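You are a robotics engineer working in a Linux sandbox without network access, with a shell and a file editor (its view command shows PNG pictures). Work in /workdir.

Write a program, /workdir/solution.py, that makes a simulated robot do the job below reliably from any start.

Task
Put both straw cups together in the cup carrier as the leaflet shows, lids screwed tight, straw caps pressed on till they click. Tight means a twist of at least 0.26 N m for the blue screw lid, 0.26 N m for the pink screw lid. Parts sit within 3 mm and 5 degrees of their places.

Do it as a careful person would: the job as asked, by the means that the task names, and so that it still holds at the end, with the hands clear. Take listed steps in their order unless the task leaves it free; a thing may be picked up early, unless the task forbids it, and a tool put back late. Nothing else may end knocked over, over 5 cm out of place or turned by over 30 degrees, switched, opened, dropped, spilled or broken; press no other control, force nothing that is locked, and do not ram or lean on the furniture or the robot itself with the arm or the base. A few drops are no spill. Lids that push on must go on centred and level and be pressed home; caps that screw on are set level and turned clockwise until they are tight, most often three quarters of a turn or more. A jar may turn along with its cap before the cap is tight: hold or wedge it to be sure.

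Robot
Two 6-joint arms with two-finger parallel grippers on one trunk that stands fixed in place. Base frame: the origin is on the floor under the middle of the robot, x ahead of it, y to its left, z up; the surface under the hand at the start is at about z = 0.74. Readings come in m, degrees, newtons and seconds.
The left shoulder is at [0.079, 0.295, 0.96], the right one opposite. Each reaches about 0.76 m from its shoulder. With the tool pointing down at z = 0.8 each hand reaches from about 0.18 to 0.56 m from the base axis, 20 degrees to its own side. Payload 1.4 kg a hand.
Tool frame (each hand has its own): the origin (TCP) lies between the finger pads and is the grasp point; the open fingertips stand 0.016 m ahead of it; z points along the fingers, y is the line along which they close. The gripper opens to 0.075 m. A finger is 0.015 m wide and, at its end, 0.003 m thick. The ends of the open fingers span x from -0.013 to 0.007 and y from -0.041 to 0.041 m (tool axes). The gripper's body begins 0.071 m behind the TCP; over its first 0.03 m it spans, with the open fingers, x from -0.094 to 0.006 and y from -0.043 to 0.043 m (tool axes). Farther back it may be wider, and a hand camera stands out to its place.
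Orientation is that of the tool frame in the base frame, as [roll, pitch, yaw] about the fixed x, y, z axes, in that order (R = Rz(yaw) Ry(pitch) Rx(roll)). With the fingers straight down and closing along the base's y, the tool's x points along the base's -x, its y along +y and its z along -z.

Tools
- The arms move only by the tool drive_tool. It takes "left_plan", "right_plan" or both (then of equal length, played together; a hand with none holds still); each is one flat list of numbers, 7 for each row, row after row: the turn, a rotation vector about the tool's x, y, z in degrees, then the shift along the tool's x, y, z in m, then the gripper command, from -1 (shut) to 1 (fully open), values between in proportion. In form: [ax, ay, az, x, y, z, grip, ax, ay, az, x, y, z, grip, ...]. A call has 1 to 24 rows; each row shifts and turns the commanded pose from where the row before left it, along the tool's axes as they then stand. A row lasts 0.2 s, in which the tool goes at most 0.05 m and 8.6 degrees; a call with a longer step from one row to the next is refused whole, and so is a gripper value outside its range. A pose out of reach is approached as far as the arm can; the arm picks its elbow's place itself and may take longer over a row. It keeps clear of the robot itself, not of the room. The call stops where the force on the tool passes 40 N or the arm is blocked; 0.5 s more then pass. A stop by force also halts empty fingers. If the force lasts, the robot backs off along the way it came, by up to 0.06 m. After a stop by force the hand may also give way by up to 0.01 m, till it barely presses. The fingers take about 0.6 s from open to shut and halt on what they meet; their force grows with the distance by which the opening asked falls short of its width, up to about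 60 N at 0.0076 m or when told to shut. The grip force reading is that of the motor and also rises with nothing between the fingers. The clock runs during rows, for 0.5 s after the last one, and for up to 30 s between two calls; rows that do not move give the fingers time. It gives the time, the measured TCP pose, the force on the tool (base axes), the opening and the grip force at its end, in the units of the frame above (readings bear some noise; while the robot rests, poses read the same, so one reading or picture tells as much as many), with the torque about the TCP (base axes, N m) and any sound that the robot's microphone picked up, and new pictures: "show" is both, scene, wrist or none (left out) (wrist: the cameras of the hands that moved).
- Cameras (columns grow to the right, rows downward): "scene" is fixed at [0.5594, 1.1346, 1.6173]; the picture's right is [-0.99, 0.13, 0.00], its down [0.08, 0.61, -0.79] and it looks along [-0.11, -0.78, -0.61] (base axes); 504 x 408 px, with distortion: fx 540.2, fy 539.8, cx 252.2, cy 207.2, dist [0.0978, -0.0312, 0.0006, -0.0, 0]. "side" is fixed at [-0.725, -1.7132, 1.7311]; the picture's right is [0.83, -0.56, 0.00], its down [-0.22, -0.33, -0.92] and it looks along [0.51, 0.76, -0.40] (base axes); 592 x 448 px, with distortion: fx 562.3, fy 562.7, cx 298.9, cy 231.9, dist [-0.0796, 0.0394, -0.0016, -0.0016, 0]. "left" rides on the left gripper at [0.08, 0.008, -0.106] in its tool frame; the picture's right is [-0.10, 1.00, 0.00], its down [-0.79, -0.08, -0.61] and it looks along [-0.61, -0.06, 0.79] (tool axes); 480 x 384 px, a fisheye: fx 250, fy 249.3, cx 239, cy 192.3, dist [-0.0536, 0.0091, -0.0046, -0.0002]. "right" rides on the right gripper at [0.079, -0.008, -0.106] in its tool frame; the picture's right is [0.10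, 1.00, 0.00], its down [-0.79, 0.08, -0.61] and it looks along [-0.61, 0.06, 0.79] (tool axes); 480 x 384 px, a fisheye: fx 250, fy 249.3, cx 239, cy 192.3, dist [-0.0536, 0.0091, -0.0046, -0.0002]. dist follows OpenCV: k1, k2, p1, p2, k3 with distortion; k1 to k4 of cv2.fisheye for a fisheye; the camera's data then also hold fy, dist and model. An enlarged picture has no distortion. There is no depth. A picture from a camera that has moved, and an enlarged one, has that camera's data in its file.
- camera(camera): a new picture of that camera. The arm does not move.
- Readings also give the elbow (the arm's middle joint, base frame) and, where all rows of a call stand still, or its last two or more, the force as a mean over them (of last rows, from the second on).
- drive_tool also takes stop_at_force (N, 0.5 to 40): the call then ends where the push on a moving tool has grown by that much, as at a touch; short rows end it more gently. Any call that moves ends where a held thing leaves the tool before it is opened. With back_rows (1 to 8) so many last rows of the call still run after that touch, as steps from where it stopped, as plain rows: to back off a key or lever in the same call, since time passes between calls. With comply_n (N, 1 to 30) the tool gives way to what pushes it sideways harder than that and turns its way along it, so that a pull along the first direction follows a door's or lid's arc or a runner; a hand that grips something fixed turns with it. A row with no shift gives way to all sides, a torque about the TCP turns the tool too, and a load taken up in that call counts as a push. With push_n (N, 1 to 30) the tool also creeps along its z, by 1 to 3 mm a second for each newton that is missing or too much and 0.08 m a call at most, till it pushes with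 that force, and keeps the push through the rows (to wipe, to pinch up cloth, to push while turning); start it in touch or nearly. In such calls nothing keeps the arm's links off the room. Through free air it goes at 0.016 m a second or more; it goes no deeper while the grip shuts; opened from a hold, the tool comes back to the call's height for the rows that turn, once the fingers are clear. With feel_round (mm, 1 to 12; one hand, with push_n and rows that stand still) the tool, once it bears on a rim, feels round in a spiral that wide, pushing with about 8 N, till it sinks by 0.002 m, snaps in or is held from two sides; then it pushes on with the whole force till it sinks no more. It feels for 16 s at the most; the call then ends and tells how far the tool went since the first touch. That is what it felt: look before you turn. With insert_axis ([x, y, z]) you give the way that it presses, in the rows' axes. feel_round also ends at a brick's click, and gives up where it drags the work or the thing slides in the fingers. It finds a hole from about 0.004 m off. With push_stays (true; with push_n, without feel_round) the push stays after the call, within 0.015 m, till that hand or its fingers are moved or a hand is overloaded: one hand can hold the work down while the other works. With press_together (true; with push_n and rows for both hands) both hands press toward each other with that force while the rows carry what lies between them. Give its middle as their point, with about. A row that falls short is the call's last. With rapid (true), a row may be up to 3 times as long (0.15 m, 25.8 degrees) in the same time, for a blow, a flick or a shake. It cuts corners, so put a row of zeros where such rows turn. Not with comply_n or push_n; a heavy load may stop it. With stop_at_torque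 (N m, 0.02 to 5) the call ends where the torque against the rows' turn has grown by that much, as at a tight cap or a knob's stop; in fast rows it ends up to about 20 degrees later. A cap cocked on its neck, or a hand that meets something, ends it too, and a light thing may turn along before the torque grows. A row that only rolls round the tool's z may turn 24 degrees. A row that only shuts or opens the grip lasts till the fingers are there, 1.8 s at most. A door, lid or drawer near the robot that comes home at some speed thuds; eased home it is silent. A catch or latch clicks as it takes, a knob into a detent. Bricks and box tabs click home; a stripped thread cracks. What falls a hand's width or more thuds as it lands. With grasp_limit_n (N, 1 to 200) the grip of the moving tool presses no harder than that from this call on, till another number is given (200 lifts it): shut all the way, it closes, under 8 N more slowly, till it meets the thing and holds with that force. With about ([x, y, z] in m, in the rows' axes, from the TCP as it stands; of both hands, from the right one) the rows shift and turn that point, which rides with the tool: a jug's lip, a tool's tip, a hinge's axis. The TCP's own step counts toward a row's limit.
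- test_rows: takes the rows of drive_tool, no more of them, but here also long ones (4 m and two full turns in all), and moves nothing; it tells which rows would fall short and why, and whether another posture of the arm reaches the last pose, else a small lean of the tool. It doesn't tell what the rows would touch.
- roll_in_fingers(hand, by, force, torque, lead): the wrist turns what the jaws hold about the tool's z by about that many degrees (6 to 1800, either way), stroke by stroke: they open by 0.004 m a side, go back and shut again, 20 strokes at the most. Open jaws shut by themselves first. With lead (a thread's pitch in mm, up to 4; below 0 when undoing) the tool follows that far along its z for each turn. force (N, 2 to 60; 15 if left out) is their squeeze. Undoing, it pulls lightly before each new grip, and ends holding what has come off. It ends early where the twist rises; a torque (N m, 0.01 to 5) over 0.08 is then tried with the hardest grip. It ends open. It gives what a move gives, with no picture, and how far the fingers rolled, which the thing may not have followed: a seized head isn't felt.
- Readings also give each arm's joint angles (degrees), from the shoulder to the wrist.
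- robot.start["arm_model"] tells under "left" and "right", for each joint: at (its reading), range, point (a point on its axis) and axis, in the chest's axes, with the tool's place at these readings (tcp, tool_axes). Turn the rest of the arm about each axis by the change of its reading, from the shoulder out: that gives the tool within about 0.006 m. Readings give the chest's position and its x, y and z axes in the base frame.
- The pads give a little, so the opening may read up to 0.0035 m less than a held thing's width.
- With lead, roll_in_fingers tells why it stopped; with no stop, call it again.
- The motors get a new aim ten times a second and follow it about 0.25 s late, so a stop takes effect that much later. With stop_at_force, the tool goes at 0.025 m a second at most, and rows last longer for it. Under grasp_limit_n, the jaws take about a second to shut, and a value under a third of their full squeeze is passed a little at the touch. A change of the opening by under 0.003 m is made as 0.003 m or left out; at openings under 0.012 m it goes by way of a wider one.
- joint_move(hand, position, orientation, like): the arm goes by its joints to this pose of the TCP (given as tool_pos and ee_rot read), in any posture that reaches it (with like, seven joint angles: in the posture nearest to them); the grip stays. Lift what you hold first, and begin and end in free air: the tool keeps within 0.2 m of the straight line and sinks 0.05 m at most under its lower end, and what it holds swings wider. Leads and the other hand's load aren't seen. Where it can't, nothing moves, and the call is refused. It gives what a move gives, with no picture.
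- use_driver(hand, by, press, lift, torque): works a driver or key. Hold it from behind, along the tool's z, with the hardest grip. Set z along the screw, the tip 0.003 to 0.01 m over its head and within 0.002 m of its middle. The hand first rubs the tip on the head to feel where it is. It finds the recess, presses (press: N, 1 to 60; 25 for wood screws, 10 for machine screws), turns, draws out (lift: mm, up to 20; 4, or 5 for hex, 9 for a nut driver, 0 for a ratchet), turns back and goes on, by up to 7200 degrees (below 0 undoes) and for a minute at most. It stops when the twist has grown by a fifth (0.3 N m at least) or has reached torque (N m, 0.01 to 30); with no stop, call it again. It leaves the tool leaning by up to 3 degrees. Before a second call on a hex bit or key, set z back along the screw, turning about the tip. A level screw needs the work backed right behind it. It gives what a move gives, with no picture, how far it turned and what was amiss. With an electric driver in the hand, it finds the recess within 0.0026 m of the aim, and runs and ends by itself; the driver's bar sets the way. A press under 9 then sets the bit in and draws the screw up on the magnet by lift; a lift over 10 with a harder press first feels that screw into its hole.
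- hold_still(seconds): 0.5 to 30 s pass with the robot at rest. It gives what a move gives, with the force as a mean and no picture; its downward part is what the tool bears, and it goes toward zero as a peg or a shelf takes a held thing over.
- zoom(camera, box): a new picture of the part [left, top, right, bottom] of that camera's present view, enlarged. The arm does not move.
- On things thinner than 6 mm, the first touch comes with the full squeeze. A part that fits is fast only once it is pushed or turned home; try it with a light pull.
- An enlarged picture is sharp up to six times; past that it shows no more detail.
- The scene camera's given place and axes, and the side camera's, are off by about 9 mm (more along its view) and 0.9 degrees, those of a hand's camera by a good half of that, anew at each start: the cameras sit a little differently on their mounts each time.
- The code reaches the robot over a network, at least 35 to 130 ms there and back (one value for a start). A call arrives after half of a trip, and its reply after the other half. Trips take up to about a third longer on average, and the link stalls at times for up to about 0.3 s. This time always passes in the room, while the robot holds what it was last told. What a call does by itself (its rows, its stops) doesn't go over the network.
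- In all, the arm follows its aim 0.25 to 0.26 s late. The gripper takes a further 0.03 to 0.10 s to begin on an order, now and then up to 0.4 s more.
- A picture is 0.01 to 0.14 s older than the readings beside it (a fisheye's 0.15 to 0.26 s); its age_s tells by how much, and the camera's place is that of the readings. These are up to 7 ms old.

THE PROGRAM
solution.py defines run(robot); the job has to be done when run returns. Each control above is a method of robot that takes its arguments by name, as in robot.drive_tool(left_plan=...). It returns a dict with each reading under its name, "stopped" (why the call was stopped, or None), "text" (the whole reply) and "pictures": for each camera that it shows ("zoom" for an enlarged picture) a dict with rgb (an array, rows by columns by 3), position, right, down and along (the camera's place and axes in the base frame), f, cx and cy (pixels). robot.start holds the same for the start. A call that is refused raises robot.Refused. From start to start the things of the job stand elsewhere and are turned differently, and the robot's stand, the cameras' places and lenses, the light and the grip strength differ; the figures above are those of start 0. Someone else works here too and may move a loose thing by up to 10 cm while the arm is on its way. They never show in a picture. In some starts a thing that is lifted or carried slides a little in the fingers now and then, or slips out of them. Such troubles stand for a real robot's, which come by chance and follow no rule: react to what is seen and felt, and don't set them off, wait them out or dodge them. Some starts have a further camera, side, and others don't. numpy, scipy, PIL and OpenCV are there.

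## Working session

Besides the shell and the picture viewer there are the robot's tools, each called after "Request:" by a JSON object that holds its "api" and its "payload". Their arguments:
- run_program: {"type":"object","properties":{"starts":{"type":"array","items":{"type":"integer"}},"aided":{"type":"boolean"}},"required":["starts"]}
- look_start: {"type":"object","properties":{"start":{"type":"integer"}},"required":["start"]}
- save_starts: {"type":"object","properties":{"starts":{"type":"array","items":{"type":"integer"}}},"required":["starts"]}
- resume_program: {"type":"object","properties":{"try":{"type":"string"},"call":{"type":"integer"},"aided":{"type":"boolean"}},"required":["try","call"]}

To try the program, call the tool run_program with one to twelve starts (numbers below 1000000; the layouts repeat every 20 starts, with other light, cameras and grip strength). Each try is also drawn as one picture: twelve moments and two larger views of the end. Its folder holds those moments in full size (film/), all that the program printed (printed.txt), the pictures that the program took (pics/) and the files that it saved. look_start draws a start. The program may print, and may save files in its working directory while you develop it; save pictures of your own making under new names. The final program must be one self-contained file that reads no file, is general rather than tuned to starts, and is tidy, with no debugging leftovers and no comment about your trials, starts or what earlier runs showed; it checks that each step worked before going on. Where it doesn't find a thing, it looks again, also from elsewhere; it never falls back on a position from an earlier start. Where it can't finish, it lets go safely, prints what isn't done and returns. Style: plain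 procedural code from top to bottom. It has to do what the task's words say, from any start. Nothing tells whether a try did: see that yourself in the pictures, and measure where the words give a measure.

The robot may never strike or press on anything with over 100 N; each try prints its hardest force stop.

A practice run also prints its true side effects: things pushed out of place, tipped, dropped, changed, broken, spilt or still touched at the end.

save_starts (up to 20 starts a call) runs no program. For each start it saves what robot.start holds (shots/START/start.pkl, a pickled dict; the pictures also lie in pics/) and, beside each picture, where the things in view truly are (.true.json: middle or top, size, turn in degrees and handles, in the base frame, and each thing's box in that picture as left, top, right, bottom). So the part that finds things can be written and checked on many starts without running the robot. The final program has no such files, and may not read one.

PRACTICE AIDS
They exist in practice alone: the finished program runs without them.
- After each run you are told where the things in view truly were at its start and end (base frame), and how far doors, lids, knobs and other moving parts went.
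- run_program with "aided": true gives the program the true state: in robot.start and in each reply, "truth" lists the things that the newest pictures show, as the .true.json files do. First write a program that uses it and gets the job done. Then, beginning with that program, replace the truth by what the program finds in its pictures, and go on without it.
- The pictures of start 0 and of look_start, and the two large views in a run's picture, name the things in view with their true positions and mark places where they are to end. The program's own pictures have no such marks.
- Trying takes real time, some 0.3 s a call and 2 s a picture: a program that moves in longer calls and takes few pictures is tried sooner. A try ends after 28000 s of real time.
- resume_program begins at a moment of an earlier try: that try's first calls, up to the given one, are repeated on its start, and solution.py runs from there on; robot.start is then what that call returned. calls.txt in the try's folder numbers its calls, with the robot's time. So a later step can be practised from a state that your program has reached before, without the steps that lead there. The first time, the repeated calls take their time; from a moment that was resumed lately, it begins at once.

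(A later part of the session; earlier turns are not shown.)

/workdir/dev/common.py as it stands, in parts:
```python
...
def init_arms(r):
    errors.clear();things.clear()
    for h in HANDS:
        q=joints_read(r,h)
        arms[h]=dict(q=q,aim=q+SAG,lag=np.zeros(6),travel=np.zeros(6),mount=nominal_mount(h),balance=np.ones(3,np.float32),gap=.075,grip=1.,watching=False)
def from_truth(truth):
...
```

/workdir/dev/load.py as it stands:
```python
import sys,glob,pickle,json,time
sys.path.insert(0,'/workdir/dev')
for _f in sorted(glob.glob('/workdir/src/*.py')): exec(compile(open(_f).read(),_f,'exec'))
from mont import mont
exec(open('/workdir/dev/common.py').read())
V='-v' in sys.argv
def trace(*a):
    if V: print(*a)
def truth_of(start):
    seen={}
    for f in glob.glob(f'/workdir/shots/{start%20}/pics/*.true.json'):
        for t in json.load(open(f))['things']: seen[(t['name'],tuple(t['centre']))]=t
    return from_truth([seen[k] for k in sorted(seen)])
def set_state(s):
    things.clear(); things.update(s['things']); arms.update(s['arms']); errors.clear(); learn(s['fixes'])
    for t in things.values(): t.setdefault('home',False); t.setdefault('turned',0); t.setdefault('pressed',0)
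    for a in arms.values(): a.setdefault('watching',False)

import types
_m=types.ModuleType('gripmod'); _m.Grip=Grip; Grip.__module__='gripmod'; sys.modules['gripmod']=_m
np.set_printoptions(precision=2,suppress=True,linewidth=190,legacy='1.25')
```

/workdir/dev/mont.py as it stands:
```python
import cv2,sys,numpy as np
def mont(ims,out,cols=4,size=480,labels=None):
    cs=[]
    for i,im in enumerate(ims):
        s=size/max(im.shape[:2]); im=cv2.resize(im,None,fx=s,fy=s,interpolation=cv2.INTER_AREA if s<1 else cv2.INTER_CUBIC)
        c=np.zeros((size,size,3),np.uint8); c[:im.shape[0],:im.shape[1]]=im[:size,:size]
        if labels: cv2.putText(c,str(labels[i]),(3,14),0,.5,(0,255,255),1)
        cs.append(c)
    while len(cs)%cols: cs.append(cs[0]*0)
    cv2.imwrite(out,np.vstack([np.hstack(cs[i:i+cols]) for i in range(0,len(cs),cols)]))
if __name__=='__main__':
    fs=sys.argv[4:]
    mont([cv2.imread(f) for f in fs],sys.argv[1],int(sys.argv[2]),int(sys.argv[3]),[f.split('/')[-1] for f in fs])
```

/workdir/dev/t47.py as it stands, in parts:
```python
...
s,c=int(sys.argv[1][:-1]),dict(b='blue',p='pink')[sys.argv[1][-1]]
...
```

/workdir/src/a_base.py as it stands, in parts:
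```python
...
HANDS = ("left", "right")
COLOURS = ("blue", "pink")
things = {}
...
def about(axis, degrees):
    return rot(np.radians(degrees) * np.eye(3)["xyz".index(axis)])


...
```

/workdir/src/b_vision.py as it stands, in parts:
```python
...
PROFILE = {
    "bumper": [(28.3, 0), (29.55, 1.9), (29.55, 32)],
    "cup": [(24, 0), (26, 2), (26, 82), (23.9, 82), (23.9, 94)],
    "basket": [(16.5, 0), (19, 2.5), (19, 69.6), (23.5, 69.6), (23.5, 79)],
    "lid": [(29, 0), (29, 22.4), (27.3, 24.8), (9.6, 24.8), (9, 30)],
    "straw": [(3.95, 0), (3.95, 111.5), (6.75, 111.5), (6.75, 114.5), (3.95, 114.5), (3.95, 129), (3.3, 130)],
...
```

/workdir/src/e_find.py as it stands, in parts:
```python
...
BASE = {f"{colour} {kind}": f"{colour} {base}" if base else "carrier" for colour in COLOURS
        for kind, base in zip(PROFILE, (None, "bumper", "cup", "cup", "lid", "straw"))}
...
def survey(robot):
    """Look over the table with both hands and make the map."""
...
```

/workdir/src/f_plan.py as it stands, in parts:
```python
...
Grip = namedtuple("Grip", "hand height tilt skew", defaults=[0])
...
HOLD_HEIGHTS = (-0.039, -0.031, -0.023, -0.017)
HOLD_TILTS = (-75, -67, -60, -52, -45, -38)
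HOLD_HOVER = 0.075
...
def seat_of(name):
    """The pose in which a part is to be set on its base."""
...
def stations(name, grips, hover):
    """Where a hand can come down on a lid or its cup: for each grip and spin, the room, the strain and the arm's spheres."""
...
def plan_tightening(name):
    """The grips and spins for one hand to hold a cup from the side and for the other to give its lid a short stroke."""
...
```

```bash
cd /workdir; cat dev/t47.py; cat dev/t39.py; cat dev/mockall.sh; sed -n 1,110p src/b_vision.py; ls shots shots/23 shots/23/pics 2>/dev/null | head -70
```

```text
exec(open('/workdir/dev/load.py').read())
def build(upto):
    for kind in PROFILE:
        for c in COLOURS:
            name=f'{c} {kind}'
            things[name].update(pose=seat_of(name),on=BASE[name])
            if name==upto: return
s,c=int(sys.argv[1][:-1]),dict(b='blue',p='pink')[sys.argv[1][-1]]
r=pickle.load(open(f'/workdir/shots/{s}/start.pkl','rb')); init_arms(r); things.clear()
d=pickle.load(open(glob.glob(f'/workdir/runs/01[567]_start{s+20}/survey.pkl')[0],'rb'))
things.update(from_truth(sorted(d['truth'],key=lambda t:-t['centre'][1])))
for k,v in truth_of(s).items(): things.setdefault(k,v)
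name=f'{c} lid'; build(name); W={h:obstacles(h) for h in HANDS}; touching=[f"{c} {k}" for k in("bumper","cup","basket","lid")]
def ev(holder,x,full=False):
    h,t,sp,h2,t2,sp2=x; o=other_hand(holder); pose=things[name]['pose']
    tool=grasp_pose(pose,Grip(holder,h/1000,t),sp); qs=[joints_for(holder,shifted(tool,l*UP)) for l in(0,.03,.07)]
    a=min(clearance(holder,q,.068,W[holder],touching) for q in qs); own=np.vstack(arm_spheres(holder,qs[0],.052)); jr=min(map(joint_room,qs))
    q2=[joints_for(o,shifted(grasp_pose(pose,Grip(o,h2/1000,t2),sp2-b),l*UP)) for b,l in((0,0),(20,0),(0,.035))]
    b=min(clearance(o,q,.072,W[o],touching) for q in q2); g=min(spacing(np.vstack(arm_spheres(o,q,.072)),own).min() for q in q2); jr2=min(map(joint_room,q2))
    if full: return np.round(1000*np.array([a,b,g]),1),round(jr),round(jr2),qs[0].round(),q2[0].round()
    return min(a,b,g,(min(jr,jr2)-4)*.004)
def who(hand,tool,gap):
    q=joints_for(hand,tool); b,f=arm_spheres(hand,q,gap); w=W[hand]; out=[]
    for lab,S in(('body',b),('fing',f)):
        for s in S:
            d=distances(s[None],w)
            if lab=='fing': d=np.where(np.isin(w['names'],touching),1,d)
            out.append((round(1000*d.min(),1),lab,w['names'][d.argmin()],tuple((1000*(s[:3]-tool[0])@tool[1]).round()),s[3]))
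    for o in sorted(out)[:3]: print('    ',hand,o)
for holder,x in [('left',(-17,-75,220,12,35,80)),('right',(-39,67,80,12,35,280)),('right',(-39,60,80,12,45,280)),('right',(-31,67,80,12,45,280)),('right',(-31,-60,270,12,45,290)),('right',(-31,-52,280,12,45,310)),('left',(-31,-60,70,12,45,80))]:
    print(holder,x,*ev(holder,x,True)); pose=things[name]['pose']
    who(holder,grasp_pose(pose,Grip(holder,x[0]/1000,x[1]),x[2]),.068); o=other_hand(holder)
    who(o,grasp_pose(pose,Grip(o,x[3]/1000,x[4]),x[5]),.072)
    t1=grasp_pose(pose,Grip(holder,x[0]/1000,x[1]),x[2]); t2=grasp_pose(pose,Grip(o,x[3]/1000,x[4]),x[5])
    A=np.vstack(arm_spheres(holder,joints_for(holder,t1),.052)); B=np.vstack(arm_spheres(o,joints_for(o,t2),.072))
    D=cdist(A[:,:3],B[:,:3])-A[:,3:]-B[:,3]; i,j=np.unravel_index(D.argmin(),D.shape)
    print('    pair',round(1000*D.min(),1),(1000*(A[i,:3]-t1[0])@t1[1]).round(),A[i,3],(1000*(B[j,:3]-t2[0])@t2[1]).round(),B[j,3])
exec(open('/workdir/dev/load.py').read())
def trace(*a): print('   ',a[1] and (round(a[1][1]*1000),a[1][2:]))
def build(upto):
    for kind in PROFILE:
        for c in COLOURS:
            name=f'{c} {kind}'
            things[name].update(pose=seat_of(name),on=BASE[name])
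            if name==upto: return
for s in [int(a) for a in sys.argv[1:] if a[0]!='-']:
    for c in COLOURS:
        r=pickle.load(open(f'/workdir/shots/{s}/start.pkl','rb')); init_arms(r); things.clear()
        d=pickle.load(open(glob.glob(f'/workdir/runs/01[567]_start{s+20}/survey.pkl')[0],'rb'))
        things.update(from_truth(sorted(d['truth'],key=lambda t:-t['centre'][1])))
        for k,v in truth_of(s).items(): things.setdefault(k,v)
        build(f'{c} lid'); t0=time.time(); name=f'{c} lid'
        g=plan_stroke(name); t1=time.time()
        print(s,c,things[name]['pose'][0][:2],g[0].hand,g[0].tilt,g[1]-g[2],f'{t1-t0:.1f}s',end='')
        try: plan_tightening(name)
        except Trouble as e: print(e)
    print(f'{time.time()-t1:.1f}s')
#!/bin/bash
cd /workdir; export OMP_NUM_THREADS=1 OPENBLAS_NUM_THREADS=1
one(){ echo "L$1 $(python3 dev/mock.py $1 2>&1 | grep -v " True " | sed 's/ *stand by//' | uniq | tr '\n' ' ' | cut -c1-330)"; }
export -f one; echo ${@:-$(seq 0 19)} | tr ' ' '\n' | xargs -P2 -I{} bash -c 'one {}'
# ---------------------------------------------------------------- shapes (mm)
# Round parts: the outer profile as (radius, height), from the bottom up, and the radius of the dark
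# bore in the top (of a cap, in the bottom).

PROFILE = {
    "bumper": [(28.3, 0), (29.55, 1.9), (29.55, 32)],
    "cup": [(24, 0), (26, 2), (26, 82), (23.9, 82), (23.9, 94)],
    "basket": [(16.5, 0), (19, 2.5), (19, 69.6), (23.5, 69.6), (23.5, 79)],
    "lid": [(29, 0), (29, 22.4), (27.3, 24.8), (9.6, 24.8), (9, 30)],
    "straw": [(3.95, 0), (3.95, 111.5), (6.75, 111.5), (6.75, 114.5), (3.95, 114.5), (3.95, 129), (3.3, 130)],
    "cap": [(9, 0), (9, 19), (5.1, 24)],
}
BORE = {"bumper": 26.6, "cup": 20.45, "basket": 17, "lid": 6.2, "straw": 2.65, "cap": 4.2}
STRIPES = (47.9, 52.4, 56.9, 61.4, 65.9, 70.4)
SLOTS = (5, 63)
CARRIER = (100, 49, 16.6)
POCKET = (52, 3, 30.5)
LABEL = (24, -44.7, -31.4)
STAND = (60, 30, 40)
LEAFLET = (210, 300, 30)
LEAFLET_DISC = (64, 137.5, 52, 21)
EXTENT = {"bumper": 0.034, "cup": 0.054, "basket": 0.046, "lid": 0.033, "straw": 0.066, "cap": 0.016,
          "carrier": 0.113, "stand": 0.075, "leaflet": 0.37}
CHANNEL = {"blue": 0, "pink": 1, "white": 2, "wood": 3}

# A finger, as (x, y beyond half the opening, z) in the tool frame.
FINGER_EDGE = [(7.3, 7.3, -14.4), (7.6, 1.85, 13.6), (5.8, 0.2, 15.4), (-5.5, 0.0, 14.6), (-33.1, 0.9, -17.3)]
FINGER_BASE = [(4, 4, -56), (7, 25, -45), (7, 31, -66), (6, 7, -70), (-60, 5, -62), (-60, 31, -66)]
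CAMERA_AT = np.array([0.0795, 0.0078, -0.1055])
FAINT_GRAIN = 0.0004
SWELL = 0.00015

edge_cache = {}


def ring(radius, height, middle=(0, 0)):
    """Points on a level circle, and the radial directions there."""
    turn = np.linspace(0, 2 * np.pi, int(max(28, 2.2 * radius)), endpoint=False)
    radial = np.c_[np.cos(turn), np.sin(turn), 0 * turn]
    return radius * radial + [*middle, height], radial


def samples(points, along, inward, channel, face, other=None, grain=1):
    """Edge samples. With two faces they count where the outline runs, else where the face shows.

    Fine edges have a grain (m): they count only in a close fit, and where a pixel is smaller than that.
    """
    columns = [points, along, inward, face, face if other is None else other]
    flags = [channel, other is not None, grain]
    return np.hstack([np.broadcast_to(c, points.shape) for c in columns] + [np.tile(flags, (len(points), 1))])


def rectangle(x0, x1, y0, y1, height, channel, spacing, sign=1):
    corners = np.array([(x0, y0, height), (x1, y0, height), (x1, y1, height), (x0, y1, height)], float)
    sides = []
    for a, b in zip(corners, np.roll(corners, -1, 0)):
        count = int(max(3, np.linalg.norm(b - a) / spacing))
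        points = a + np.outer((np.arange(count) + 0.5) / count, b - a)
        sides.append(samples(points, unit(b - a), sign * np.cross(UP, unit(b - a)), channel, UP))
    return sides


def fixed_edges(kind, colour):
    """The edges of a thing that stay in place whichever way it is seen."""
    channel, light, edges = CHANNEL[colour], CHANNEL["white"], []
    if kind == "carrier":
        x, y, top = CARRIER
        edges += rectangle(-x, x, -y, y, top, light, 5)
        for name, middle in zip(COLOURS, (-POCKET[0], POCKET[0])):
            points, radial = ring(POCKET[2], top, (middle, POCKET[1]))
            edges.append(samples(points, np.cross(UP, radial), radial, light, UP, grain=0.002))
            edges += rectangle(middle - LABEL[0], middle + LABEL[0], *LABEL[1:], top, CHANNEL[name], 3)
    elif kind == "stand":
        x, y, top = STAND
        for height, face in ((top, UP), (0, -UP)):
            for side in rectangle(-x, x, -y, y, height, channel, 4):
                edges.append(samples(side[:, :3], side[:, 3:6], side[:, 6:9] - face, channel, face, -side[:, 6:9]))
        for corner in np.array([(x, y, 0), (-x, y, 0), (x, -y, 0), (-x, -y, 0)]):
            points = corner + np.outer(np.linspace(3, top - 3, 8), UP)
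            edges.append(samples(points, UP, -np.sign(corner), channel, *np.diag(np.sign(corner))[:2]))
    elif kind == "leaflet":
        for name, middle in zip(COLOURS, LEAFLET_DISC):
            points, radial = ring(LEAFLET_DISC[3], 0, (middle, LEAFLET_DISC[2]))
            edges.append(samples(points, np.cross(UP, radial), -radial, CHANNEL[name], UP))
            edges += rectangle(middle - 17, middle + 17, 18.5, 27.5, 0, CHANNEL[name], 4)
        edges += rectangle(30, 171.5, 15.5, 84.5, 0, light, 5, sign=-1)
    else:
        corners = np.array([(0, 0)] + PROFILE[kind] + [(0, PROFILE[kind][-1][1])], float)
        runs = unit(np.diff(corners, axis=0))
        for (radius, height), before, after in zip(corners[1:-1], runs[:-1], runs[1:]):
            if before[0] * after[1] - before[1] * after[0] > 0:
                points, radial = ring(radius, height)
                a, b = (run[1] * radial - run[0] * UP for run in (before, after))
                edges.append(samples(points, np.cross(UP, radial), -a - b, channel, a, b))
        points, radial = ring(BORE[kind], corners[-1, 1] * (kind != "cap"))
        edges.append(samples(points, np.cross(UP, radial), radial, light, -UP if kind == "cap" else UP,
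                             grain=FAINT_GRAIN if kind == "straw" else 1))
        for i, height in enumerate(STRIPES if kind == "cup" else ()):
            points, radial = ring(PROFILE["cup"][1][0], height)
            edges.append(samples(points, np.cross(UP, radial), UP if i % 2 else -UP, channel, radial, grain=0.0005))
    return np.vstack(edges)


def edges_of(thing, eye):
    """A thing's edges as seen from a point: places, directions, inward vectors, channels, outline flags, grains."""
    kind, (p, R) = thing["kind"], thing["pose"]
    key = kind, thing["colour"]
    if key not in edge_cache:
        edge_cache[key] = fixed_edges(*key)
    edges, eye = edge_cache[key], 1000 * R.T @ (eye - p)
shots:
0
1
10
11
12
13
14
15
16
17
18
19
2
3
4
5
6
7
8
9
```

```bash
cd /workdir; ls shots/3 shots/3/pics; export OMP_NUM_THREADS=1 OPENBLAS_NUM_THREADS=1; python3 dev/t47.py 3b; python3 - <<'P'
from PIL import Image
import glob
fs=sorted(glob.glob('/workdir/shots/3/pics/*.png'))
ims=[Image.open(f) for f in fs if 'scene' in f or 'left' in f or 'right' in f]
W=sum(i.width for i in ims);H=max(i.height for i in ims)
o=Image.new('RGB',(W,H));x=0
for i in ims:o.paste(i,(x,0));x+=i.width
o.save('/workdir/v/s.jpg',quality=88)
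P
```

```text
shots/3:
pics
start.pkl

shots/3/pics:
000_left.json
000_left.png
000_left.true.json
000_right.json
000_right.png
000_right.true.json
000_scene.json
000_scene.png
000_scene.true.json
000_side.json
000_side.png
000_side.true.json
left (-17, -75, 220, 12, 35, 80) [ 6.2 41.8 -1.8] 13 -5 [ -47.   71.   70.   28.   75. -101.] [33. 65. 37. 52. 25. 41.]
     left (11.7, 'fing', 'stand', (-40.0, 45.0, -38.0), 0.011)
     left (13.9, 'fing', 'stand', (-51.0, 48.0, -54.0), 0.014)
     left (15.4, 'fing', 'stand', (-36.0, 48.0, -54.0), 0.014)
     right (41.8, 'body', 'blue straw', (87.0, 0.0, -116.0), 0.023)
     right (53.6, 'body', 'blue straw', (45.0, 0.0, -114.0), 0.012)
     right (55.8, 'body', 'blue lid', (-11.0, -12.0, -86.0), 0.018)
    pair -0.6 [  87.    0. -116.] 0.023 [-11.  36. -86.] 0.018
right (-39, 67, 80, 12, 35, 280) [-2.2 22.8 -4.5] 28 8 [ 27.  56.  88. -18.  48.  28.] [-21.  48.  69.  44. -29. -54.]
     right (6.2, 'body', 'blue straw', (-11.0, -36.0, -86.0), 0.018)
     right (8.1, 'body', 'stand', (87.0, -0.0, -116.0), 0.023)
     right (16.0, 'body', 'blue straw', (-44.0, -36.0, -86.0), 0.018)
     left (31.0, 'body', 'pink basket', (87.0, 0.0, -116.0), 0.023)
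     left (50.0, 'fing', 'pink basket', (-4.0, 47.0, -38.0), 0.011)
     left (51.4, 'fing', 'pink basket', (-7.0, 50.0, -54.0), 0.014)
    pair -4.5 [-33.  33. -26.] 0.0075 [ -1. -37.  14.] 0.0015
right (-39, 60, 80, 12, 45, 280) [ 8.7  5.5 -8.8] 25 11 [28. 56. 82. -4. 43. 33.] [-18.  44.  79.  32. -39. -53.]
     right (8.7, 'body', 'stand', (87.0, -0.0, -116.0), 0.023)
     right (9.7, 'body', 'blue straw', (-11.0, -36.0, -86.0), 0.018)
     right (21.8, 'body', 'blue lid', (-44.0, -12.0, -86.0), 0.018)
     left (19.0, 'body', 'pink basket', (87.0, 0.0, -116.0), 0.023)
     left (36.5, 'body', 'pink basket', (45.0, 0.0, -114.0), 0.012)
     left (40.8, 'fing', 'pink basket', (-7.0, 50.0, -54.0), 0.014)
    pair -8.8 [-40.  37. -38.] 0.011 [-10. -38.   7.] 0.002
right (-31, 67, 80, 12, 45, 280) [ 5.4  5.5 -7.3] 28 11 [ 27.  55.  88. -17.  48.  28.] [-18.  44.  79.  32. -39. -53.]
     right (5.4, 'body', 'blue straw', (-11.0, -36.0, -86.0), 0.018)
     right (8.1, 'body', 'stand', (87.0, -0.0, -116.0), 0.023)
     right (17.4, 'body', 'blue straw', (-44.0, -36.0, -86.0), 0.018)
     left (19.0, 'body', 'pink basket', (87.0, 0.0, -116.0), 0.023)
     left (36.5, 'body', 'pink basket', (45.0, 0.0, -114.0), 0.012)
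     left (40.8, 'fing', 'pink basket', (-7.0, 50.0, -54.0), 0.014)
    pair -7.3 [-33.  33. -26.] 0.0075 [ -4. -37.  14.] 0.0015
right (-31, -60, 270, 12, 45, 290) [-24.3   8.7  16.9] -11 19 [  22.   67.   75.    6.   53. -129.] [-19.  40.  88.  20. -33. -41.]
     right (-24.3, 'body', 'pink straw', (-13.0, 39.0, -166.0), 0.036)
     right (-17.2, 'body', 'stand', (-77.0, 12.0, -86.0), 0.018)
     right (-17.2, 'body', 'stand', (-77.0, 36.0, -86.0), 0.018)
     left (33.8, 'body', 'pink basket', (87.0, 0.0, -116.0), 0.023)
     left (34.7, 'fing', 'pink basket', (-4.0, 47.0, -38.0), 0.011)
     left (34.8, 'fing', 'pink basket', (-7.0, 50.0, -54.0), 0.014)
    pair 16.9 [  3. -30. -16.] 0.0045 [  5. -37.  14.] 0.0015
right (-31, -52, 280, 12, 45, 310) [-27.2  26.    8.3] 7 29 [  22.   75.   47.   43.   50. -109.] [-22.  35.  98.   5. -19. -20.]
     right (-27.2, 'body', 'pink straw', (-44.0, 0.0, -166.0), 0.036)
     right (-21.1, 'body', 'blue straw', (-44.0, 0.0, -115.0), 0.033)
     right (-16.6, 'body', 'blue straw', (-77.0, 12.0, -86.0), 0.018)
     left (26.0, 'fing', 'pink basket', (-4.0, 47.0, -38.0), 0.011)
     left (28.7, 'fing', 'pink basket', (-1.0, 44.0, -26.0), 0.0075)
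     left (29.5, 'fing', 'pink basket', (-7.0, 50.0, -54.0), 0.014)
    pair 8.3 [ -0. -33. -26.] 0.0075 [  5. -37.  14.] 0.0015
left (-31, -60, 70, 12, 45, 80) [-33.   38.3  19.8] -11 12 [ -8.  94.  14.  92. -58.  67.] [31. 55. 60. 31. 32. 39.]
     left (-33.0, 'body', 'pink cup', (-40.0, 20.0, -112.0), 0.033)
     left (-18.0, 'body', 'pink basket', (-73.0, 8.0, -83.0), 0.018)
     left (-18.0, 'body', 'pink basket', (-40.0, 8.0, -83.0), 0.018)
     right (38.3, 'body', 'pink straw', (87.0, -0.0, -116.0), 0.023)
     right (44.2, 'body', 'blue straw', (45.0, -0.0, -114.0), 0.012)
     right (44.6, 'body', 'blue straw', (-11.0, -36.0, -86.0), 0.018)
    pair 25.2 [ 7. 50. -5.] 0.0035 [ 5. 37. 14.] 0.0015
```

View /workdir/v/s.jpg

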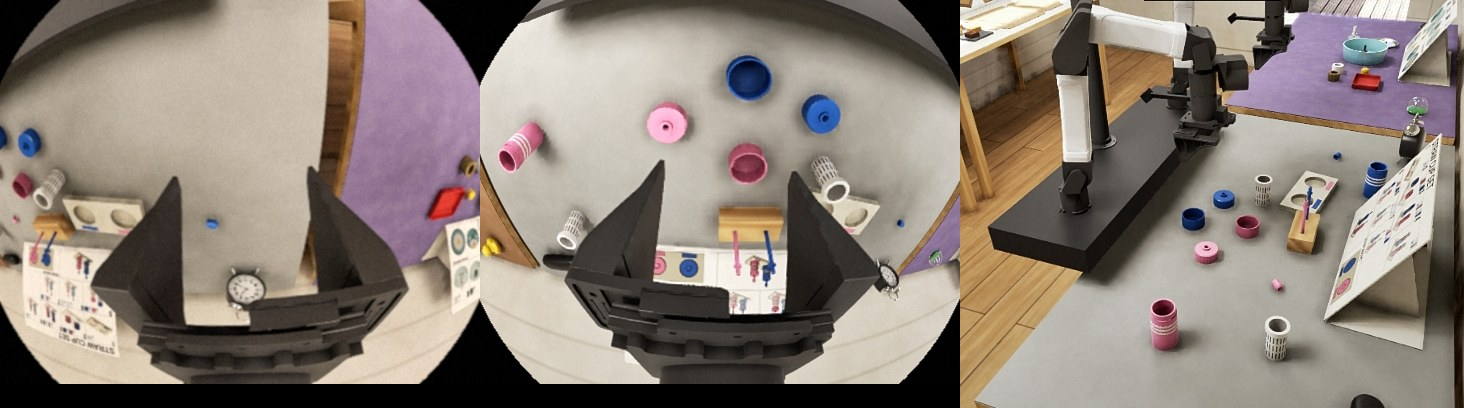

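```bash
cd /workdir; export OMP_NUM_THREADS=1 OPENBLAS_NUM_THREADS=1; cat > dev/t53.py <<'P'
exec(open('/workdir/dev/load.py').read())
def trace(*a): print('   ',a[1] and (round(a[1][1]*1000),a[1][2:]),end='')
def build(upto):
    for kind in PROFILE:
        for c in COLOURS:
            name=f'{c} {kind}'
            things[name].update(pose=seat_of(name),on=BASE[name])
            if name==upto: return
s=3
for dx,dy,turn in eval(sys.argv[1]):
    for c in COLOURS:
        r=pickle.load(open(f'/workdir/shots/{s}/start.pkl','rb')); init_arms(r); things.clear()
        d=pickle.load(open(glob.glob(f'/workdir/runs/01[567]_start{s+20}/survey.pkl')[0],'rb'))
        things.update(from_truth(sorted(d['truth'],key=lambda t:-t['centre'][1])))
        for k,v in truth_of(s).items(): things.setdefault(k,v)
        piv=seat_of('blue bumper')[0]; p,R=things['carrier']['pose']
        things['carrier']['pose']=(piv+about('z',turn)@(p-piv)+[dx/1000,dy/1000,0],about('z',turn)@R)
        build(f'{c} lid'); name=f'{c} lid'
        print((dx,dy,turn),c,things[name]['pose'][0][:2],end='')
        try: plan_tightening(name)
        except Trouble as e: print(e,end='')
        print()
P
python3 dev/t53.py "[(0,0,0),(-15,0,0),(-25,0,0),(-25,0,-12),(-35,0,-17),(-35,0,0)]" > /tmp/a.txt & python3 dev/t53.py "[(0,15,0),(0,25,0),(0,35,0),(-18,18,-8),(-25,25,-12),(-18,-18,-8)]" > /tmp/b.txt; wait; cat /tmp/a.txt /tmp/b.txt; python3 dev/t39.py $(seq 0 9) > /tmp/a.txt & python3 dev/t39.py $(seq 10 19) > /tmp/b.txt; wait; cat /tmp/a.txt /tmp/b.txt | cut -c1-220
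```

```text
(0, 0, 0) blue [0.53 0.06]    Nonethere is no room for both hands
(0, 0, 0) pink [0.54 0.16]    (14, (Grip(hand='left', height=-0.031, tilt=-60, skew=0), 90, Grip(hand='right', height=0.012, tilt=55, skew=0), 60))
(-15, 0, 0) blue [0.51 0.06]    Nonethere is no room for both hands
(-15, 0, 0) pink [0.53 0.16]    (14, (Grip(hand='left', height=-0.031, tilt=-60, skew=0), 90, Grip(hand='right', height=0.012, tilt=55, skew=0), 60))
(-25, 0, 0) blue [0.5  0.06]    Nonethere is no room for both hands
(-25, 0, 0) pink [0.52 0.16]    (14, (Grip(hand='left', height=-0.031, tilt=-60, skew=0), 90, Grip(hand='right', height=0.012, tilt=55, skew=0), 60))
(-25, 0, -12) blue [0.5  0.06]    Nonethere is no room for both hands
(-25, 0, -12) pink [0.54 0.16]    (12, (Grip(hand='left', height=-0.017, tilt=-67, skew=0), 90, Grip(hand='right', height=0.012, tilt=55, skew=0), 40))
(-35, 0, -17) blue [0.49 0.06]    Nonethere is no room for both hands
(-35, 0, -17) pink [0.54 0.16]    (13, (Grip(hand='left', height=-0.017, tilt=-67, skew=0), 90, Grip(hand='right', height=0.012, tilt=55, skew=0), 40))
(-35, 0, 0) blue [0.49 0.06]    Nonethere is no room for both hands
(-35, 0, 0) pink [0.51 0.16]    (16, (Grip(hand='left', height=-0.023, tilt=-67, skew=0), 90, Grip(hand='right', height=0.012, tilt=45, skew=0), 50))
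(0, 15, 0) blue [0.53 0.08]    Nonethere is no room for both hands
(0, 15, 0) pink [0.54 0.18]    (14, (Grip(hand='left', height=-0.031, tilt=-60, skew=0), 90, Grip(hand='right', height=0.012, tilt=55, skew=0), 60))
(0, 25, 0) blue [0.53 0.09]    Nonethere is no room for both hands
(0, 25, 0) pink [0.54 0.19]    (14, (Grip(hand='left', height=-0.031, tilt=-60, skew=0), 90, Grip(hand='right', height=0.012, tilt=55, skew=0), 60))
(0, 35, 0) blue [0.53 0.1 ]    Nonethere is no room for both hands
(0, 35, 0) pink [0.54 0.2 ]    (6, (Grip(hand='left', height=-0.039, tilt=-38, skew=0), 90, Grip(hand='right', height=0.012, tilt=65, skew=0), 60))
(-18, 18, -8) blue [0.51 0.08]    Nonethere is no room for both hands
(-18, 18, -8) pink [0.54 0.18]    (14, (Grip(hand='left', height=-0.023, tilt=-60, skew=0), 90, Grip(hand='right', height=0.012, tilt=55, skew=0), 50))
(-25, 25, -12) blue [0.5  0.09]    (5, (Grip(hand='right', height=-0.023, tilt=-38, skew=0), 280, Grip(hand='left', height=0.012, tilt=65, skew=0), 330))
(-25, 25, -12) pink [0.54 0.18]    (12, (Grip(hand='left', height=-0.031, tilt=-60, skew=0), 90, Grip(hand='right', height=0.012, tilt=55, skew=0), 50))
(-18, -18, -8) blue [0.51 0.04]    (6, (Grip(hand='right', height=-0.017, tilt=-75, skew=0), 150, Grip(hand='left', height=0.012, tilt=25, skew=0), 300))
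(-18, -18, -8) pink [0.54 0.14]    (14, (Grip(hand='left', height=-0.023, tilt=-60, skew=0), 90, Grip(hand='right', height=0.012, tilt=55, skew=0), 50))
0 blue [ 0.43 -0.1 ] right 10 220 0.2s    (20, (Grip(hand='right', height=-0.031, tilt=-60, skew=0), 290, Grip(hand='left', height=0.012, tilt=35, skew=0), 300))
0 pink [ 0.33 -0.08] right 10 220 0.3s    (20, (Grip(hand='right', height=-0.031, tilt=-60, skew=0), 270, Grip(hand='left', height=0.012, tilt=35, skew=0), 280))
1.8s
1 blue [0.36 0.06] right 10 220 0.3s    (20, (Grip(hand='left', height=-0.031, tilt=-60, skew=0), 70, Grip(hand='right', height=0.012, tilt=35, skew=0), 80))
1 pink [0.46 0.03] left 10 210 0.2s    (20, (Grip(hand='right', height=-0.031, tilt=-60, skew=0), 290, Grip(hand='left', height=0.012, tilt=35, skew=0), 300))
1.2s
2 blue [ 0.37 -0.11] right 10 220 0.3s    (20, (Grip(hand='right', height=-0.031, tilt=-60, skew=0), 280, Grip(hand='left', height=0.012, tilt=35, skew=0), 290))
2 pink [ 0.48 -0.11] right 10 220 0.2s    (20, (Grip(hand='right', height=-0.039, tilt=-45, skew=0), 270, Grip(hand='left', height=0.012, tilt=55, skew=0), 280))
1.0s
3 blue [0.53 0.06] left 40 140 0.1s    None
there is no room for both hands
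3 pink [0.54 0.16] left 20 150 0.1s    (14, (Grip(hand='left', height=-0.031, tilt=-60, skew=0), 90, Grip(hand='right', height=0.012, tilt=55, skew=0), 60))
0.7s
4 blue [ 0.3  -0.06] right 10 220 0.4s    (20, (Grip(hand='left', height=-0.039, tilt=-52, skew=0), 60, Grip(hand='right', height=0.012, tilt=45, skew=0), 80))
4 pink [ 0.33 -0.16] right 10 220 0.3s    (20, (Grip(hand='right', height=-0.031, tilt=-60, skew=0), 260, Grip(hand='left', height=0.012, tilt=35, skew=0), 270))
1.8s
5 blue [ 0.46 -0.09] right 10 220 0.3s    (20, (Grip(hand='left', height=-0.031, tilt=-60, skew=0), 70, Grip(hand='right', height=0.012, tilt=35, skew=0), 80))
5 pink [ 0.46 -0.19] right 10 220 0.2s    (16, (Grip(hand='right', height=-0.023, tilt=-67, skew=0), 260, Grip(hand='left', height=0.012, tilt=45, skew=0), 320))
1.0s
6 blue [ 0.35 -0.1 ] right 10 220 0.3s    (20, (Grip(hand='left', height=-0.031, tilt=-60, skew=0), 50, Grip(hand='right', height=0.012, tilt=35, skew=0), 60))
6 pink [ 0.3  -0.19] right 10 230 0.2s    (20, (Grip(hand='right', height=-0.031, tilt=-60, skew=0), 290, Grip(hand='left', height=0.012, tilt=35, skew=0), 300))
1.3s
7 blue [ 0.37 -0.01] right 10 220 0.3s    (20, (Grip(hand='left', height=-0.031, tilt=-60, skew=0), 60, Grip(hand='right', height=0.012, tilt=35, skew=0), 70))
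7 pink [ 0.37 -0.11] right 10 220 0.3s    (20, (Grip(hand='right', height=-0.031, tilt=-60, skew=0), 290, Grip(hand='left', height=0.012, tilt=35, skew=0), 300))
1.4s
8 blue [ 0.3  -0.01] right 10 220 0.3s    (20, (Grip(hand='right', height=-0.039, tilt=-45, skew=0), 290, Grip(hand='left', height=0.012, tilt=55, skew=0), 300))
8 pink [0.4  0.01] right 10 220 0.3s    (20, (Grip(hand='right', height=-0.031, tilt=-60, skew=0), 300, Grip(hand='left', height=0.012, tilt=35, skew=0), 310))
1.7s
9 blue [ 0.35 -0.12] right 10 220 0.3s    (20, (Grip(hand='right', height=-0.031, tilt=-60, skew=0), 300, Grip(hand='left', height=0.012, tilt=35, skew=0), 310))
9 pink [ 0.45 -0.07] right 10 220 0.2s    (20, (Grip(hand='right', height=-0.031, tilt=-60, skew=0), 290, Grip(hand='left', height=0.012, tilt=35, skew=0), 300))
1.1s
10 blue [0.46 0.16] left 10 220 0.2s    (18, (Grip(hand='left', height=-0.031, tilt=-60, skew=0), 80, Grip(hand='right', height=0.012, tilt=45, skew=0), 60))
10 pink [0.45 0.06] left 10 220 0.2s    (16, (Grip(hand='right', height=-0.039, tilt=-52, skew=0), 280, Grip(hand='left', height=0.012, tilt=45, skew=0), 310))
1.5s
11 blue [0.4  0.01] right 10 220 0.3s    (20, (Grip(hand='left', height=-0.031, tilt=-60, skew=0), 80, Grip(hand='right', height=0.012, tilt=35, skew=0), 90))
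11 pink [0.51 0.  ] right 30 110 0.1s    (20, (Grip(hand='right', height=-0.031, tilt=-60, skew=0), 280, Grip(hand='left', height=0.012, tilt=35, skew=0), 290))
0.7s
12 blue [ 0.34 -0.11] right 10 220 0.3s    (19, (Grip(hand='left', height=-0.039, tilt=-45, skew=0), 60, Grip(hand='right', height=0.012, tilt=55, skew=0), 70))
12 pink [ 0.35 -0.21] right 10 220 0.2s    (20, (Grip(hand='right', height=-0.039, tilt=-52, skew=0), 300, Grip(hand='left', height=0.012, tilt=45, skew=0), 320))
1.2s
13 blue [ 0.41 -0.06] right 10 220 0.3s    (20, (Grip(hand='left', height=-0.039, tilt=-52, skew=0), 60, Grip(hand='right', height=0.012, tilt=45, skew=0), 60))
13 pink [ 0.49 -0.13] right 10 220 0.2s    (13, (Grip(hand='right', height=-0.031, tilt=-52, skew=0), 280, Grip(hand='left', height=0.012, tilt=45, skew=0), 300))
0.8s
14 blue [ 0.45 -0.06] right 10 220 0.2s    (20, (Grip(hand='left', height=-0.031, tilt=-60, skew=0), 70, Grip(hand='right', height=0.012, tilt=35, skew=0), 80))
14 pink [ 0.46 -0.16] right 10 220 0.2s    (19, (Grip(hand='right', height=-0.031, tilt=-60, skew=0), 280, Grip(hand='left', height=0.012, tilt=45, skew=0), 320))
0.9s
15 blue [0.42 0.07] left 10 220 0.3s    (12, (Grip(hand='right', height=-0.031, tilt=-45, skew=0), 290, Grip(hand='left', height=0.012, tilt=55, skew=0), 340))
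15 pink [0.37 0.16] left 10 220 0.2s    (20, (Grip(hand='left', height=-0.031, tilt=-60, skew=0), 70, Grip(hand='right', height=0.012, tilt=35, skew=0), 80))
1.3s
16 blue [0.46 0.01] left 10 190 0.2s    (20, (Grip(hand='left', height=-0.031, tilt=-60, skew=0), 70, Grip(hand='right', height=0.012, tilt=35, skew=0), 80))
16 pink [ 0.46 -0.09] right 10 220 0.2s    (15, (Grip(hand='right', height=-0.031, tilt=-52, skew=0), 280, Grip(hand='left', height=0.012, tilt=45, skew=0), 310))
1.0s
17 blue [0.35 0.01] right 10 220 0.3s    (20, (Grip(hand='left', height=-0.039, tilt=-52, skew=0), 50, Grip(hand='right', height=0.012, tilt=45, skew=0), 50))
17 pink [ 0.43 -0.05] right 10 220 0.3s    (20, (Grip(hand='left', height=-0.039, tilt=-52, skew=0), 60, Grip(hand='right', height=0.012, tilt=45, skew=0), 60))
1.4s
18 blue [0.45 0.04] left 10 220 0.2s    (20, (Grip(hand='left', height=-0.031, tilt=-60, skew=0), 70, Grip(hand='right', height=0.012, tilt=35, skew=0), 80))
18 pink [ 0.45 -0.06] right 10 220 0.2s    (18, (Grip(hand='right', height=-0.031, tilt=-60, skew=0), 280, Grip(hand='left', height=0.012, tilt=35, skew=0), 300))
1.2s
19 blue [0.46 0.01] left 10 190 0.2s    (20, (Grip(hand='left', height=-0.031, tilt=-60, skew=0), 70, Grip(hand='right', height=0.012, tilt=35, skew=0), 80))
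19 pink [ 0.46 -0.09] right 10 220 0.2s    (15, (Grip(hand='right', height=-0.031, tilt=-52, skew=0), 280, Grip(hand='left', height=0.012, tilt=45, skew=0), 310))
1.1s
```

```bash
cd /workdir; export OMP_NUM_THREADS=1 OPENBLAS_NUM_THREADS=1; cat > dev/t54.py <<'P'
exec(open('/workdir/dev/load.py').read())
def trace(*a): print('   ',a[1] and (round(a[1][1]*1000),a[1][2:]),end='')
s=3
for parts in (['blue bumper','pink bumper','blue cup','blue basket','blue lid'],['blue bumper','blue cup','blue basket','blue lid']):
        r=pickle.load(open(f'/workdir/shots/{s}/start.pkl','rb')); init_arms(r); things.clear()
        d=pickle.load(open(glob.glob(f'/workdir/runs/01[567]_start{s+20}/survey.pkl')[0],'rb'))
        things.update(from_truth(sorted(d['truth'],key=lambda t:-t['centre'][1])))
        for k,v in truth_of(s).items(): things.setdefault(k,v)
        for name in parts: things[name].update(pose=seat_of(name),on=BASE[name])
        try: plan_tightening(name)
        except Trouble as e: print(e,end='')
        print()
        for holder in HANDS:
            h=stations(name, [Grip(holder, *way) for way in product(HOLD_HEIGHTS, (-82,)+HOLD_TILTS+(55,60,65,70))], HOLD_HOVER)
            print(holder,[(int(g.height*1000),g.tilt,sp,round(v[0]*1000)) for (g,sp),v in h.items() if v[0]>.008 and g.height in(-.039,-.023)])
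for n,t in things.items(): print(n,t['pose'][0],np.degrees(np.arctan2(t['pose'][1][1,0],t['pose'][1][0,0])).round())
P
python3 dev/t54.py; python3 - <<'P'
from PIL import Image
import glob
im=Image.open('/workdir/shots/3/pics/000_scene.png').crop((330,120,504,360)).resize((696,960),Image.LANCZOS); im.save('/workdir/v/s.jpg')
P
ls runs; ls runs/0* | head -50; ls v
```

```text
    (13, (Grip(hand='left', height=-0.031, tilt=-45, skew=0), 80, Grip(hand='right', height=0.012, tilt=55, skew=0), 80))
left [(-39, -60, 220, 8), (-39, -52, 210, 24), (-39, -52, 220, 11), (-39, -45, 80, 10), (-39, -45, 90, 10), (-39, -45, 210, 26), (-39, -45, 220, 15), (-39, -38, 80, 22), (-39, -38, 90, 22), (-39, -38, 210, 22), (-39, -38, 220, 20), (-39, -38, 230, 15), (-39, 55, 0, 19), (-39, 55, 10, 19), (-39, 55, 20, 19), (-39, 55, 30, 19), (-39, 55, 40, 19), (-39, 55, 50, 19), (-39, 55, 280, 13), (-39, 55, 290, 19), (-39, 55, 300, 19), (-39, 55, 310, 19), (-39, 55, 320, 19), (-39, 55, 330, 19), (-39, 55, 340, 19), (-39, 55, 350, 19), (-39, 60, 0, 16), (-39, 60, 10, 16), (-39, 60, 20, 16), (-39, 60, 30, 16), (-39, 60, 40, 16), (-39, 60, 50, 16), (-39, 60, 290, 13), (-39, 60, 300, 16), (-39, 60, 310, 16), (-39, 60, 320, 16), (-39, 60, 330, 16), (-39, 60, 340, 16), (-39, 60, 350, 16), (-23, -67, 220, 10), (-23, -60, 220, 15), (-23, -52, 80, 11), (-23, -52, 90, 11), (-23, -52, 210, 31), (-23, -52, 220, 21), (-23, -52, 230, 16), (-23, -45, 80, 26), (-23, -45, 90, 26), (-23, -45, 210, 31), (-23, -45, 220, 27), (-23, -45, 230, 23), (-23, -38, 80, 27), (-23, -38, 90, 27), (-23, -38, 210, 27), (-23, -38, 220, 27), (-23, -38, 230, 27), (-23, 55, 0, 29), (-23, 55, 10, 29), (-23, 55, 20, 29), (-23, 55, 30, 29), (-23, 55, 40, 29), (-23, 55, 260, 14), (-23, 55, 270, 16), (-23, 55, 280, 23), (-23, 55, 290, 29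), (-23, 55, 300, 29), (-23, 55, 310, 29), (-23, 55, 320, 29), (-23, 55, 330, 29), (-23, 55, 340, 29), (-23, 55, 350, 29), (-23, 60, 0, 32), (-23, 60, 10, 32), (-23, 60, 20, 32), (-23, 60, 30, 32), (-23, 60, 40, 32), (-23, 60, 280, 15), (-23, 60, 290, 24), (-23, 60, 300, 32), (-23, 60, 310, 32), (-23, 60, 320, 32), (-23, 60, 330, 32), (-23, 60, 340, 32), (-23, 60, 350, 32), (-23, 65, 0, 19), (-23, 65, 10, 19), (-23, 65, 20, 19), (-23, 65, 30, 19), (-23, 65, 40, 19), (-23, 65, 290, 14), (-23, 65, 300, 19), (-23, 65, 310, 19), (-23, 65, 320, 19), (-23, 65, 330, 19), (-23, 65, 340, 19), (-23, 65, 350, 19)]
right [(-39, -38, 160, 22), (-39, 55, 0, 19), (-39, 55, 10, 19), (-39, 55, 20, 19), (-39, 55, 30, 19), (-39, 55, 40, 19), (-39, 55, 50, 19), (-39, 55, 60, 19), (-39, 55, 70, 17), (-39, 55, 80, 11), (-39, 55, 340, 19), (-39, 55, 350, 19), (-39, 60, 0, 16), (-39, 60, 10, 16), (-39, 60, 20, 16), (-39, 60, 30, 16), (-39, 60, 40, 16), (-39, 60, 50, 16), (-39, 60, 60, 16), (-39, 60, 70, 15), (-39, 60, 80, 9), (-39, 60, 340, 16), (-39, 60, 350, 16), (-23, -38, 160, 27), (-23, 55, 0, 29), (-23, 55, 10, 29), (-23, 55, 20, 29), (-23, 55, 30, 29), (-23, 55, 40, 29), (-23, 55, 50, 29), (-23, 55, 60, 28), (-23, 55, 70, 19), (-23, 55, 80, 16), (-23, 55, 340, 29), (-23, 55, 350, 29), (-23, 60, 0, 32), (-23, 60, 10, 32), (-23, 60, 20, 32), (-23, 60, 30, 32), (-23, 60, 40, 32), (-23, 60, 50, 30), (-23, 60, 60, 26), (-23, 60, 70, 15), (-23, 60, 80, 9), (-23, 60, 340, 32), (-23, 60, 350, 32), (-23, 65, 0, 19), (-23, 65, 10, 19), (-23, 65, 20, 19), (-23, 65, 30, 19), (-23, 65, 40, 19), (-23, 65, 50, 19), (-23, 65, 60, 19), (-23, 65, 70, 12), (-23, 65, 340, 19), (-23, 65, 350, 19)]
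    (17, (Grip(hand='left', height=-0.031, tilt=-52, skew=0), 80, Grip(hand='right', height=0.012, tilt=45, skew=0), 80))
left [(-39, -60, 220, 8), (-39, -52, 80, 15), (-39, -52, 90, 15), (-39, -52, 210, 24), (-39, -52, 220, 11), (-39, -45, 80, 27), (-39, -45, 90, 27), (-39, -45, 210, 26), (-39, -45, 220, 15), (-39, -38, 80, 22), (-39, -38, 90, 22), (-39, -38, 210, 22), (-39, -38, 220, 20), (-39, -38, 230, 15), (-39, 55, 0, 19), (-39, 55, 10, 19), (-39, 55, 20, 19), (-39, 55, 30, 19), (-39, 55, 40, 19), (-39, 55, 260, 13), (-39, 55, 270, 13), (-39, 55, 280, 13), (-39, 55, 290, 19), (-39, 55, 300, 19), (-39, 55, 310, 19), (-39, 55, 320, 19), (-39, 55, 330, 19), (-39, 55, 340, 19), (-39, 55, 350, 19), (-39, 60, 0, 16), (-39, 60, 10, 16), (-39, 60, 20, 16), (-39, 60, 30, 16), (-39, 60, 40, 16), (-39, 60, 290, 13), (-39, 60, 300, 16), (-39, 60, 310, 16), (-39, 60, 320, 16), (-39, 60, 330, 16), (-39, 60, 340, 16), (-39, 60, 350, 16), (-23, -67, 220, 10), (-23, -60, 80, 14), (-23, -60, 90, 14), (-23, -60, 220, 15), (-23, -52, 80, 31), (-23, -52, 90, 31), (-23, -52, 210, 31), (-23, -52, 220, 21), (-23, -52, 230, 16), (-23, -45, 80, 31), (-23, -45, 90, 31), (-23, -45, 210, 31), (-23, -45, 220, 27), (-23, -45, 230, 23), (-23, -38, 80, 27), (-23, -38, 90, 27), (-23, -38, 210, 27), (-23, -38, 220, 27), (-23, -38, 230, 27), (-23, 55, 0, 29), (-23, 55, 10, 29), (-23, 55, 20, 29), (-23, 55, 30, 29), (-23, 55, 40, 29), (-23, 55, 260, 29), (-23, 55, 270, 29), (-23, 55, 280, 29), (-23, 55, 290, 29), (-23, 55, 300, 29), (-23, 55, 310, 29), (-23, 55, 320, 29), (-23, 55, 330, 29), (-23, 55, 340, 29), (-23, 55, 350, 29), (-23, 60, 0, 32), (-23, 60, 10, 32), (-23, 60, 20, 32), (-23, 60, 30, 32), (-23, 60, 40, 24), (-23, 60, 260, 16), (-23, 60, 270, 16), (-23, 60, 280, 16), (-23, 60, 290, 24),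 (-23, 60, 300, 32), (-23, 60, 310, 32), (-23, 60, 320, 32), (-23, 60, 330, 32), (-23, 60, 340, 32), (-23, 60, 350, 32), (-23, 65, 0, 19), (-23, 65, 10, 19), (-23, 65, 20, 19), (-23, 65, 30, 19), (-23, 65, 40, 19), (-23, 65, 290, 14), (-23, 65, 300, 19), (-23, 65, 310, 19), (-23, 65, 320, 19), (-23, 65, 330, 19), (-23, 65, 340, 19), (-23, 65, 350, 19)]
right [(-39, -38, 160, 22), (-39, 55, 0, 19), (-39, 55, 10, 19), (-39, 55, 20, 19), (-39, 55, 30, 19), (-39, 55, 40, 19), (-39, 55, 70, 11), (-39, 55, 80, 11), (-39, 55, 340, 19), (-39, 55, 350, 19), (-39, 60, 0, 16), (-39, 60, 10, 16), (-39, 60, 20, 16), (-39, 60, 30, 16), (-39, 60, 40, 16), (-39, 60, 80, 9), (-39, 60, 340, 16), (-39, 60, 350, 16), (-23, -38, 160, 27), (-23, 55, 0, 29), (-23, 55, 10, 29), (-23, 55, 20, 29), (-23, 55, 30, 29), (-23, 55, 40, 29), (-23, 55, 50, 19), (-23, 55, 60, 17), (-23, 55, 70, 19), (-23, 55, 80, 16), (-23, 55, 340, 29), (-23, 55, 350, 29), (-23, 60, 0, 32), (-23, 60, 10, 32), (-23, 60, 20, 32), (-23, 60, 30, 32), (-23, 60, 40, 24), (-23, 60, 50, 9), (-23, 60, 70, 13), (-23, 60, 80, 9), (-23, 60, 340, 32), (-23, 60, 350, 32), (-23, 65, 0, 19), (-23, 65, 10, 19), (-23, 65, 20, 19), (-23, 65, 30, 19), (-23, 65, 40, 19), (-23, 65, 340, 19), (-23, 65, 350, 19)]
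blue cap [0.57 0.34 0.75] -110.0
blue cup [0.53 0.06 0.75] 0.0
carrier [0.54 0.11 0.74] 81.0
blue basket [0.53 0.06 0.77] 0.0
blue lid [0.53 0.06 0.83] 0.0
blue straw [ 0.56 -0.05  0.74] 3.0
stand [ 0.56 -0.08  0.74] -87.0
pink bumper [ 0.42 -0.1   0.74] -164.0
pink straw [ 0.56 -0.11  0.74] 3.0
blue bumper [0.53 0.06 0.74] 0.0
leaflet [ 0.66 -0.14  0.74] -91.0
pink lid [ 0.36 -0.23  0.74] 168.0
pink cap [ 0.54 -0.27  0.75] 133.0
pink basket [ 0.59 -0.46  0.74] 176.0
pink cup [ 0.37 -0.51  0.74] 40.0
002_start5
003_start5
004_start5
005_start0
005_start1
005_start2
006_start5
007_start5
008_start5
009_start5
010_start5
011_start5
012_start5
013_start5
014_start3
014_start4
015_start20
015_start21
016_start22
016_start23
016_start24
016_start25
016_start26
016_start27
016_start28
016_start29
016_start30
016_start31
017_start32
017_start33
017_start34
017_start35
017_start36
017_start37
017_start38
017_start39
018_start40
018_start45
019_start40
019_start45
020_start45
021_start42
021_start53
022_start53
runs/002_start5:
calls.txt
film
film.png
pics
printed.txt
solution.py

runs/003_start5:
calls.txt
film
film.png
log.pkl
pics
printed.txt
solution.py

runs/004_start5:
calls.txt
film
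film.png
log.pkl
pics
printed.txt
solution.py

runs/005_start0:
calls.txt
film
film.png
log.pkl
pics
printed.txt
solution.py

runs/005_start1:
calls.txt
film
film.png
log.pkl
pics
printed.txt
solution.py

runs/005_start2:
calls.txt
film
film.png
log.pkl
pics
layouts.png
s.jpg
scenes0.png
scenes1.png
scenes2.png
scenes3.png
z.png
z2.png
```

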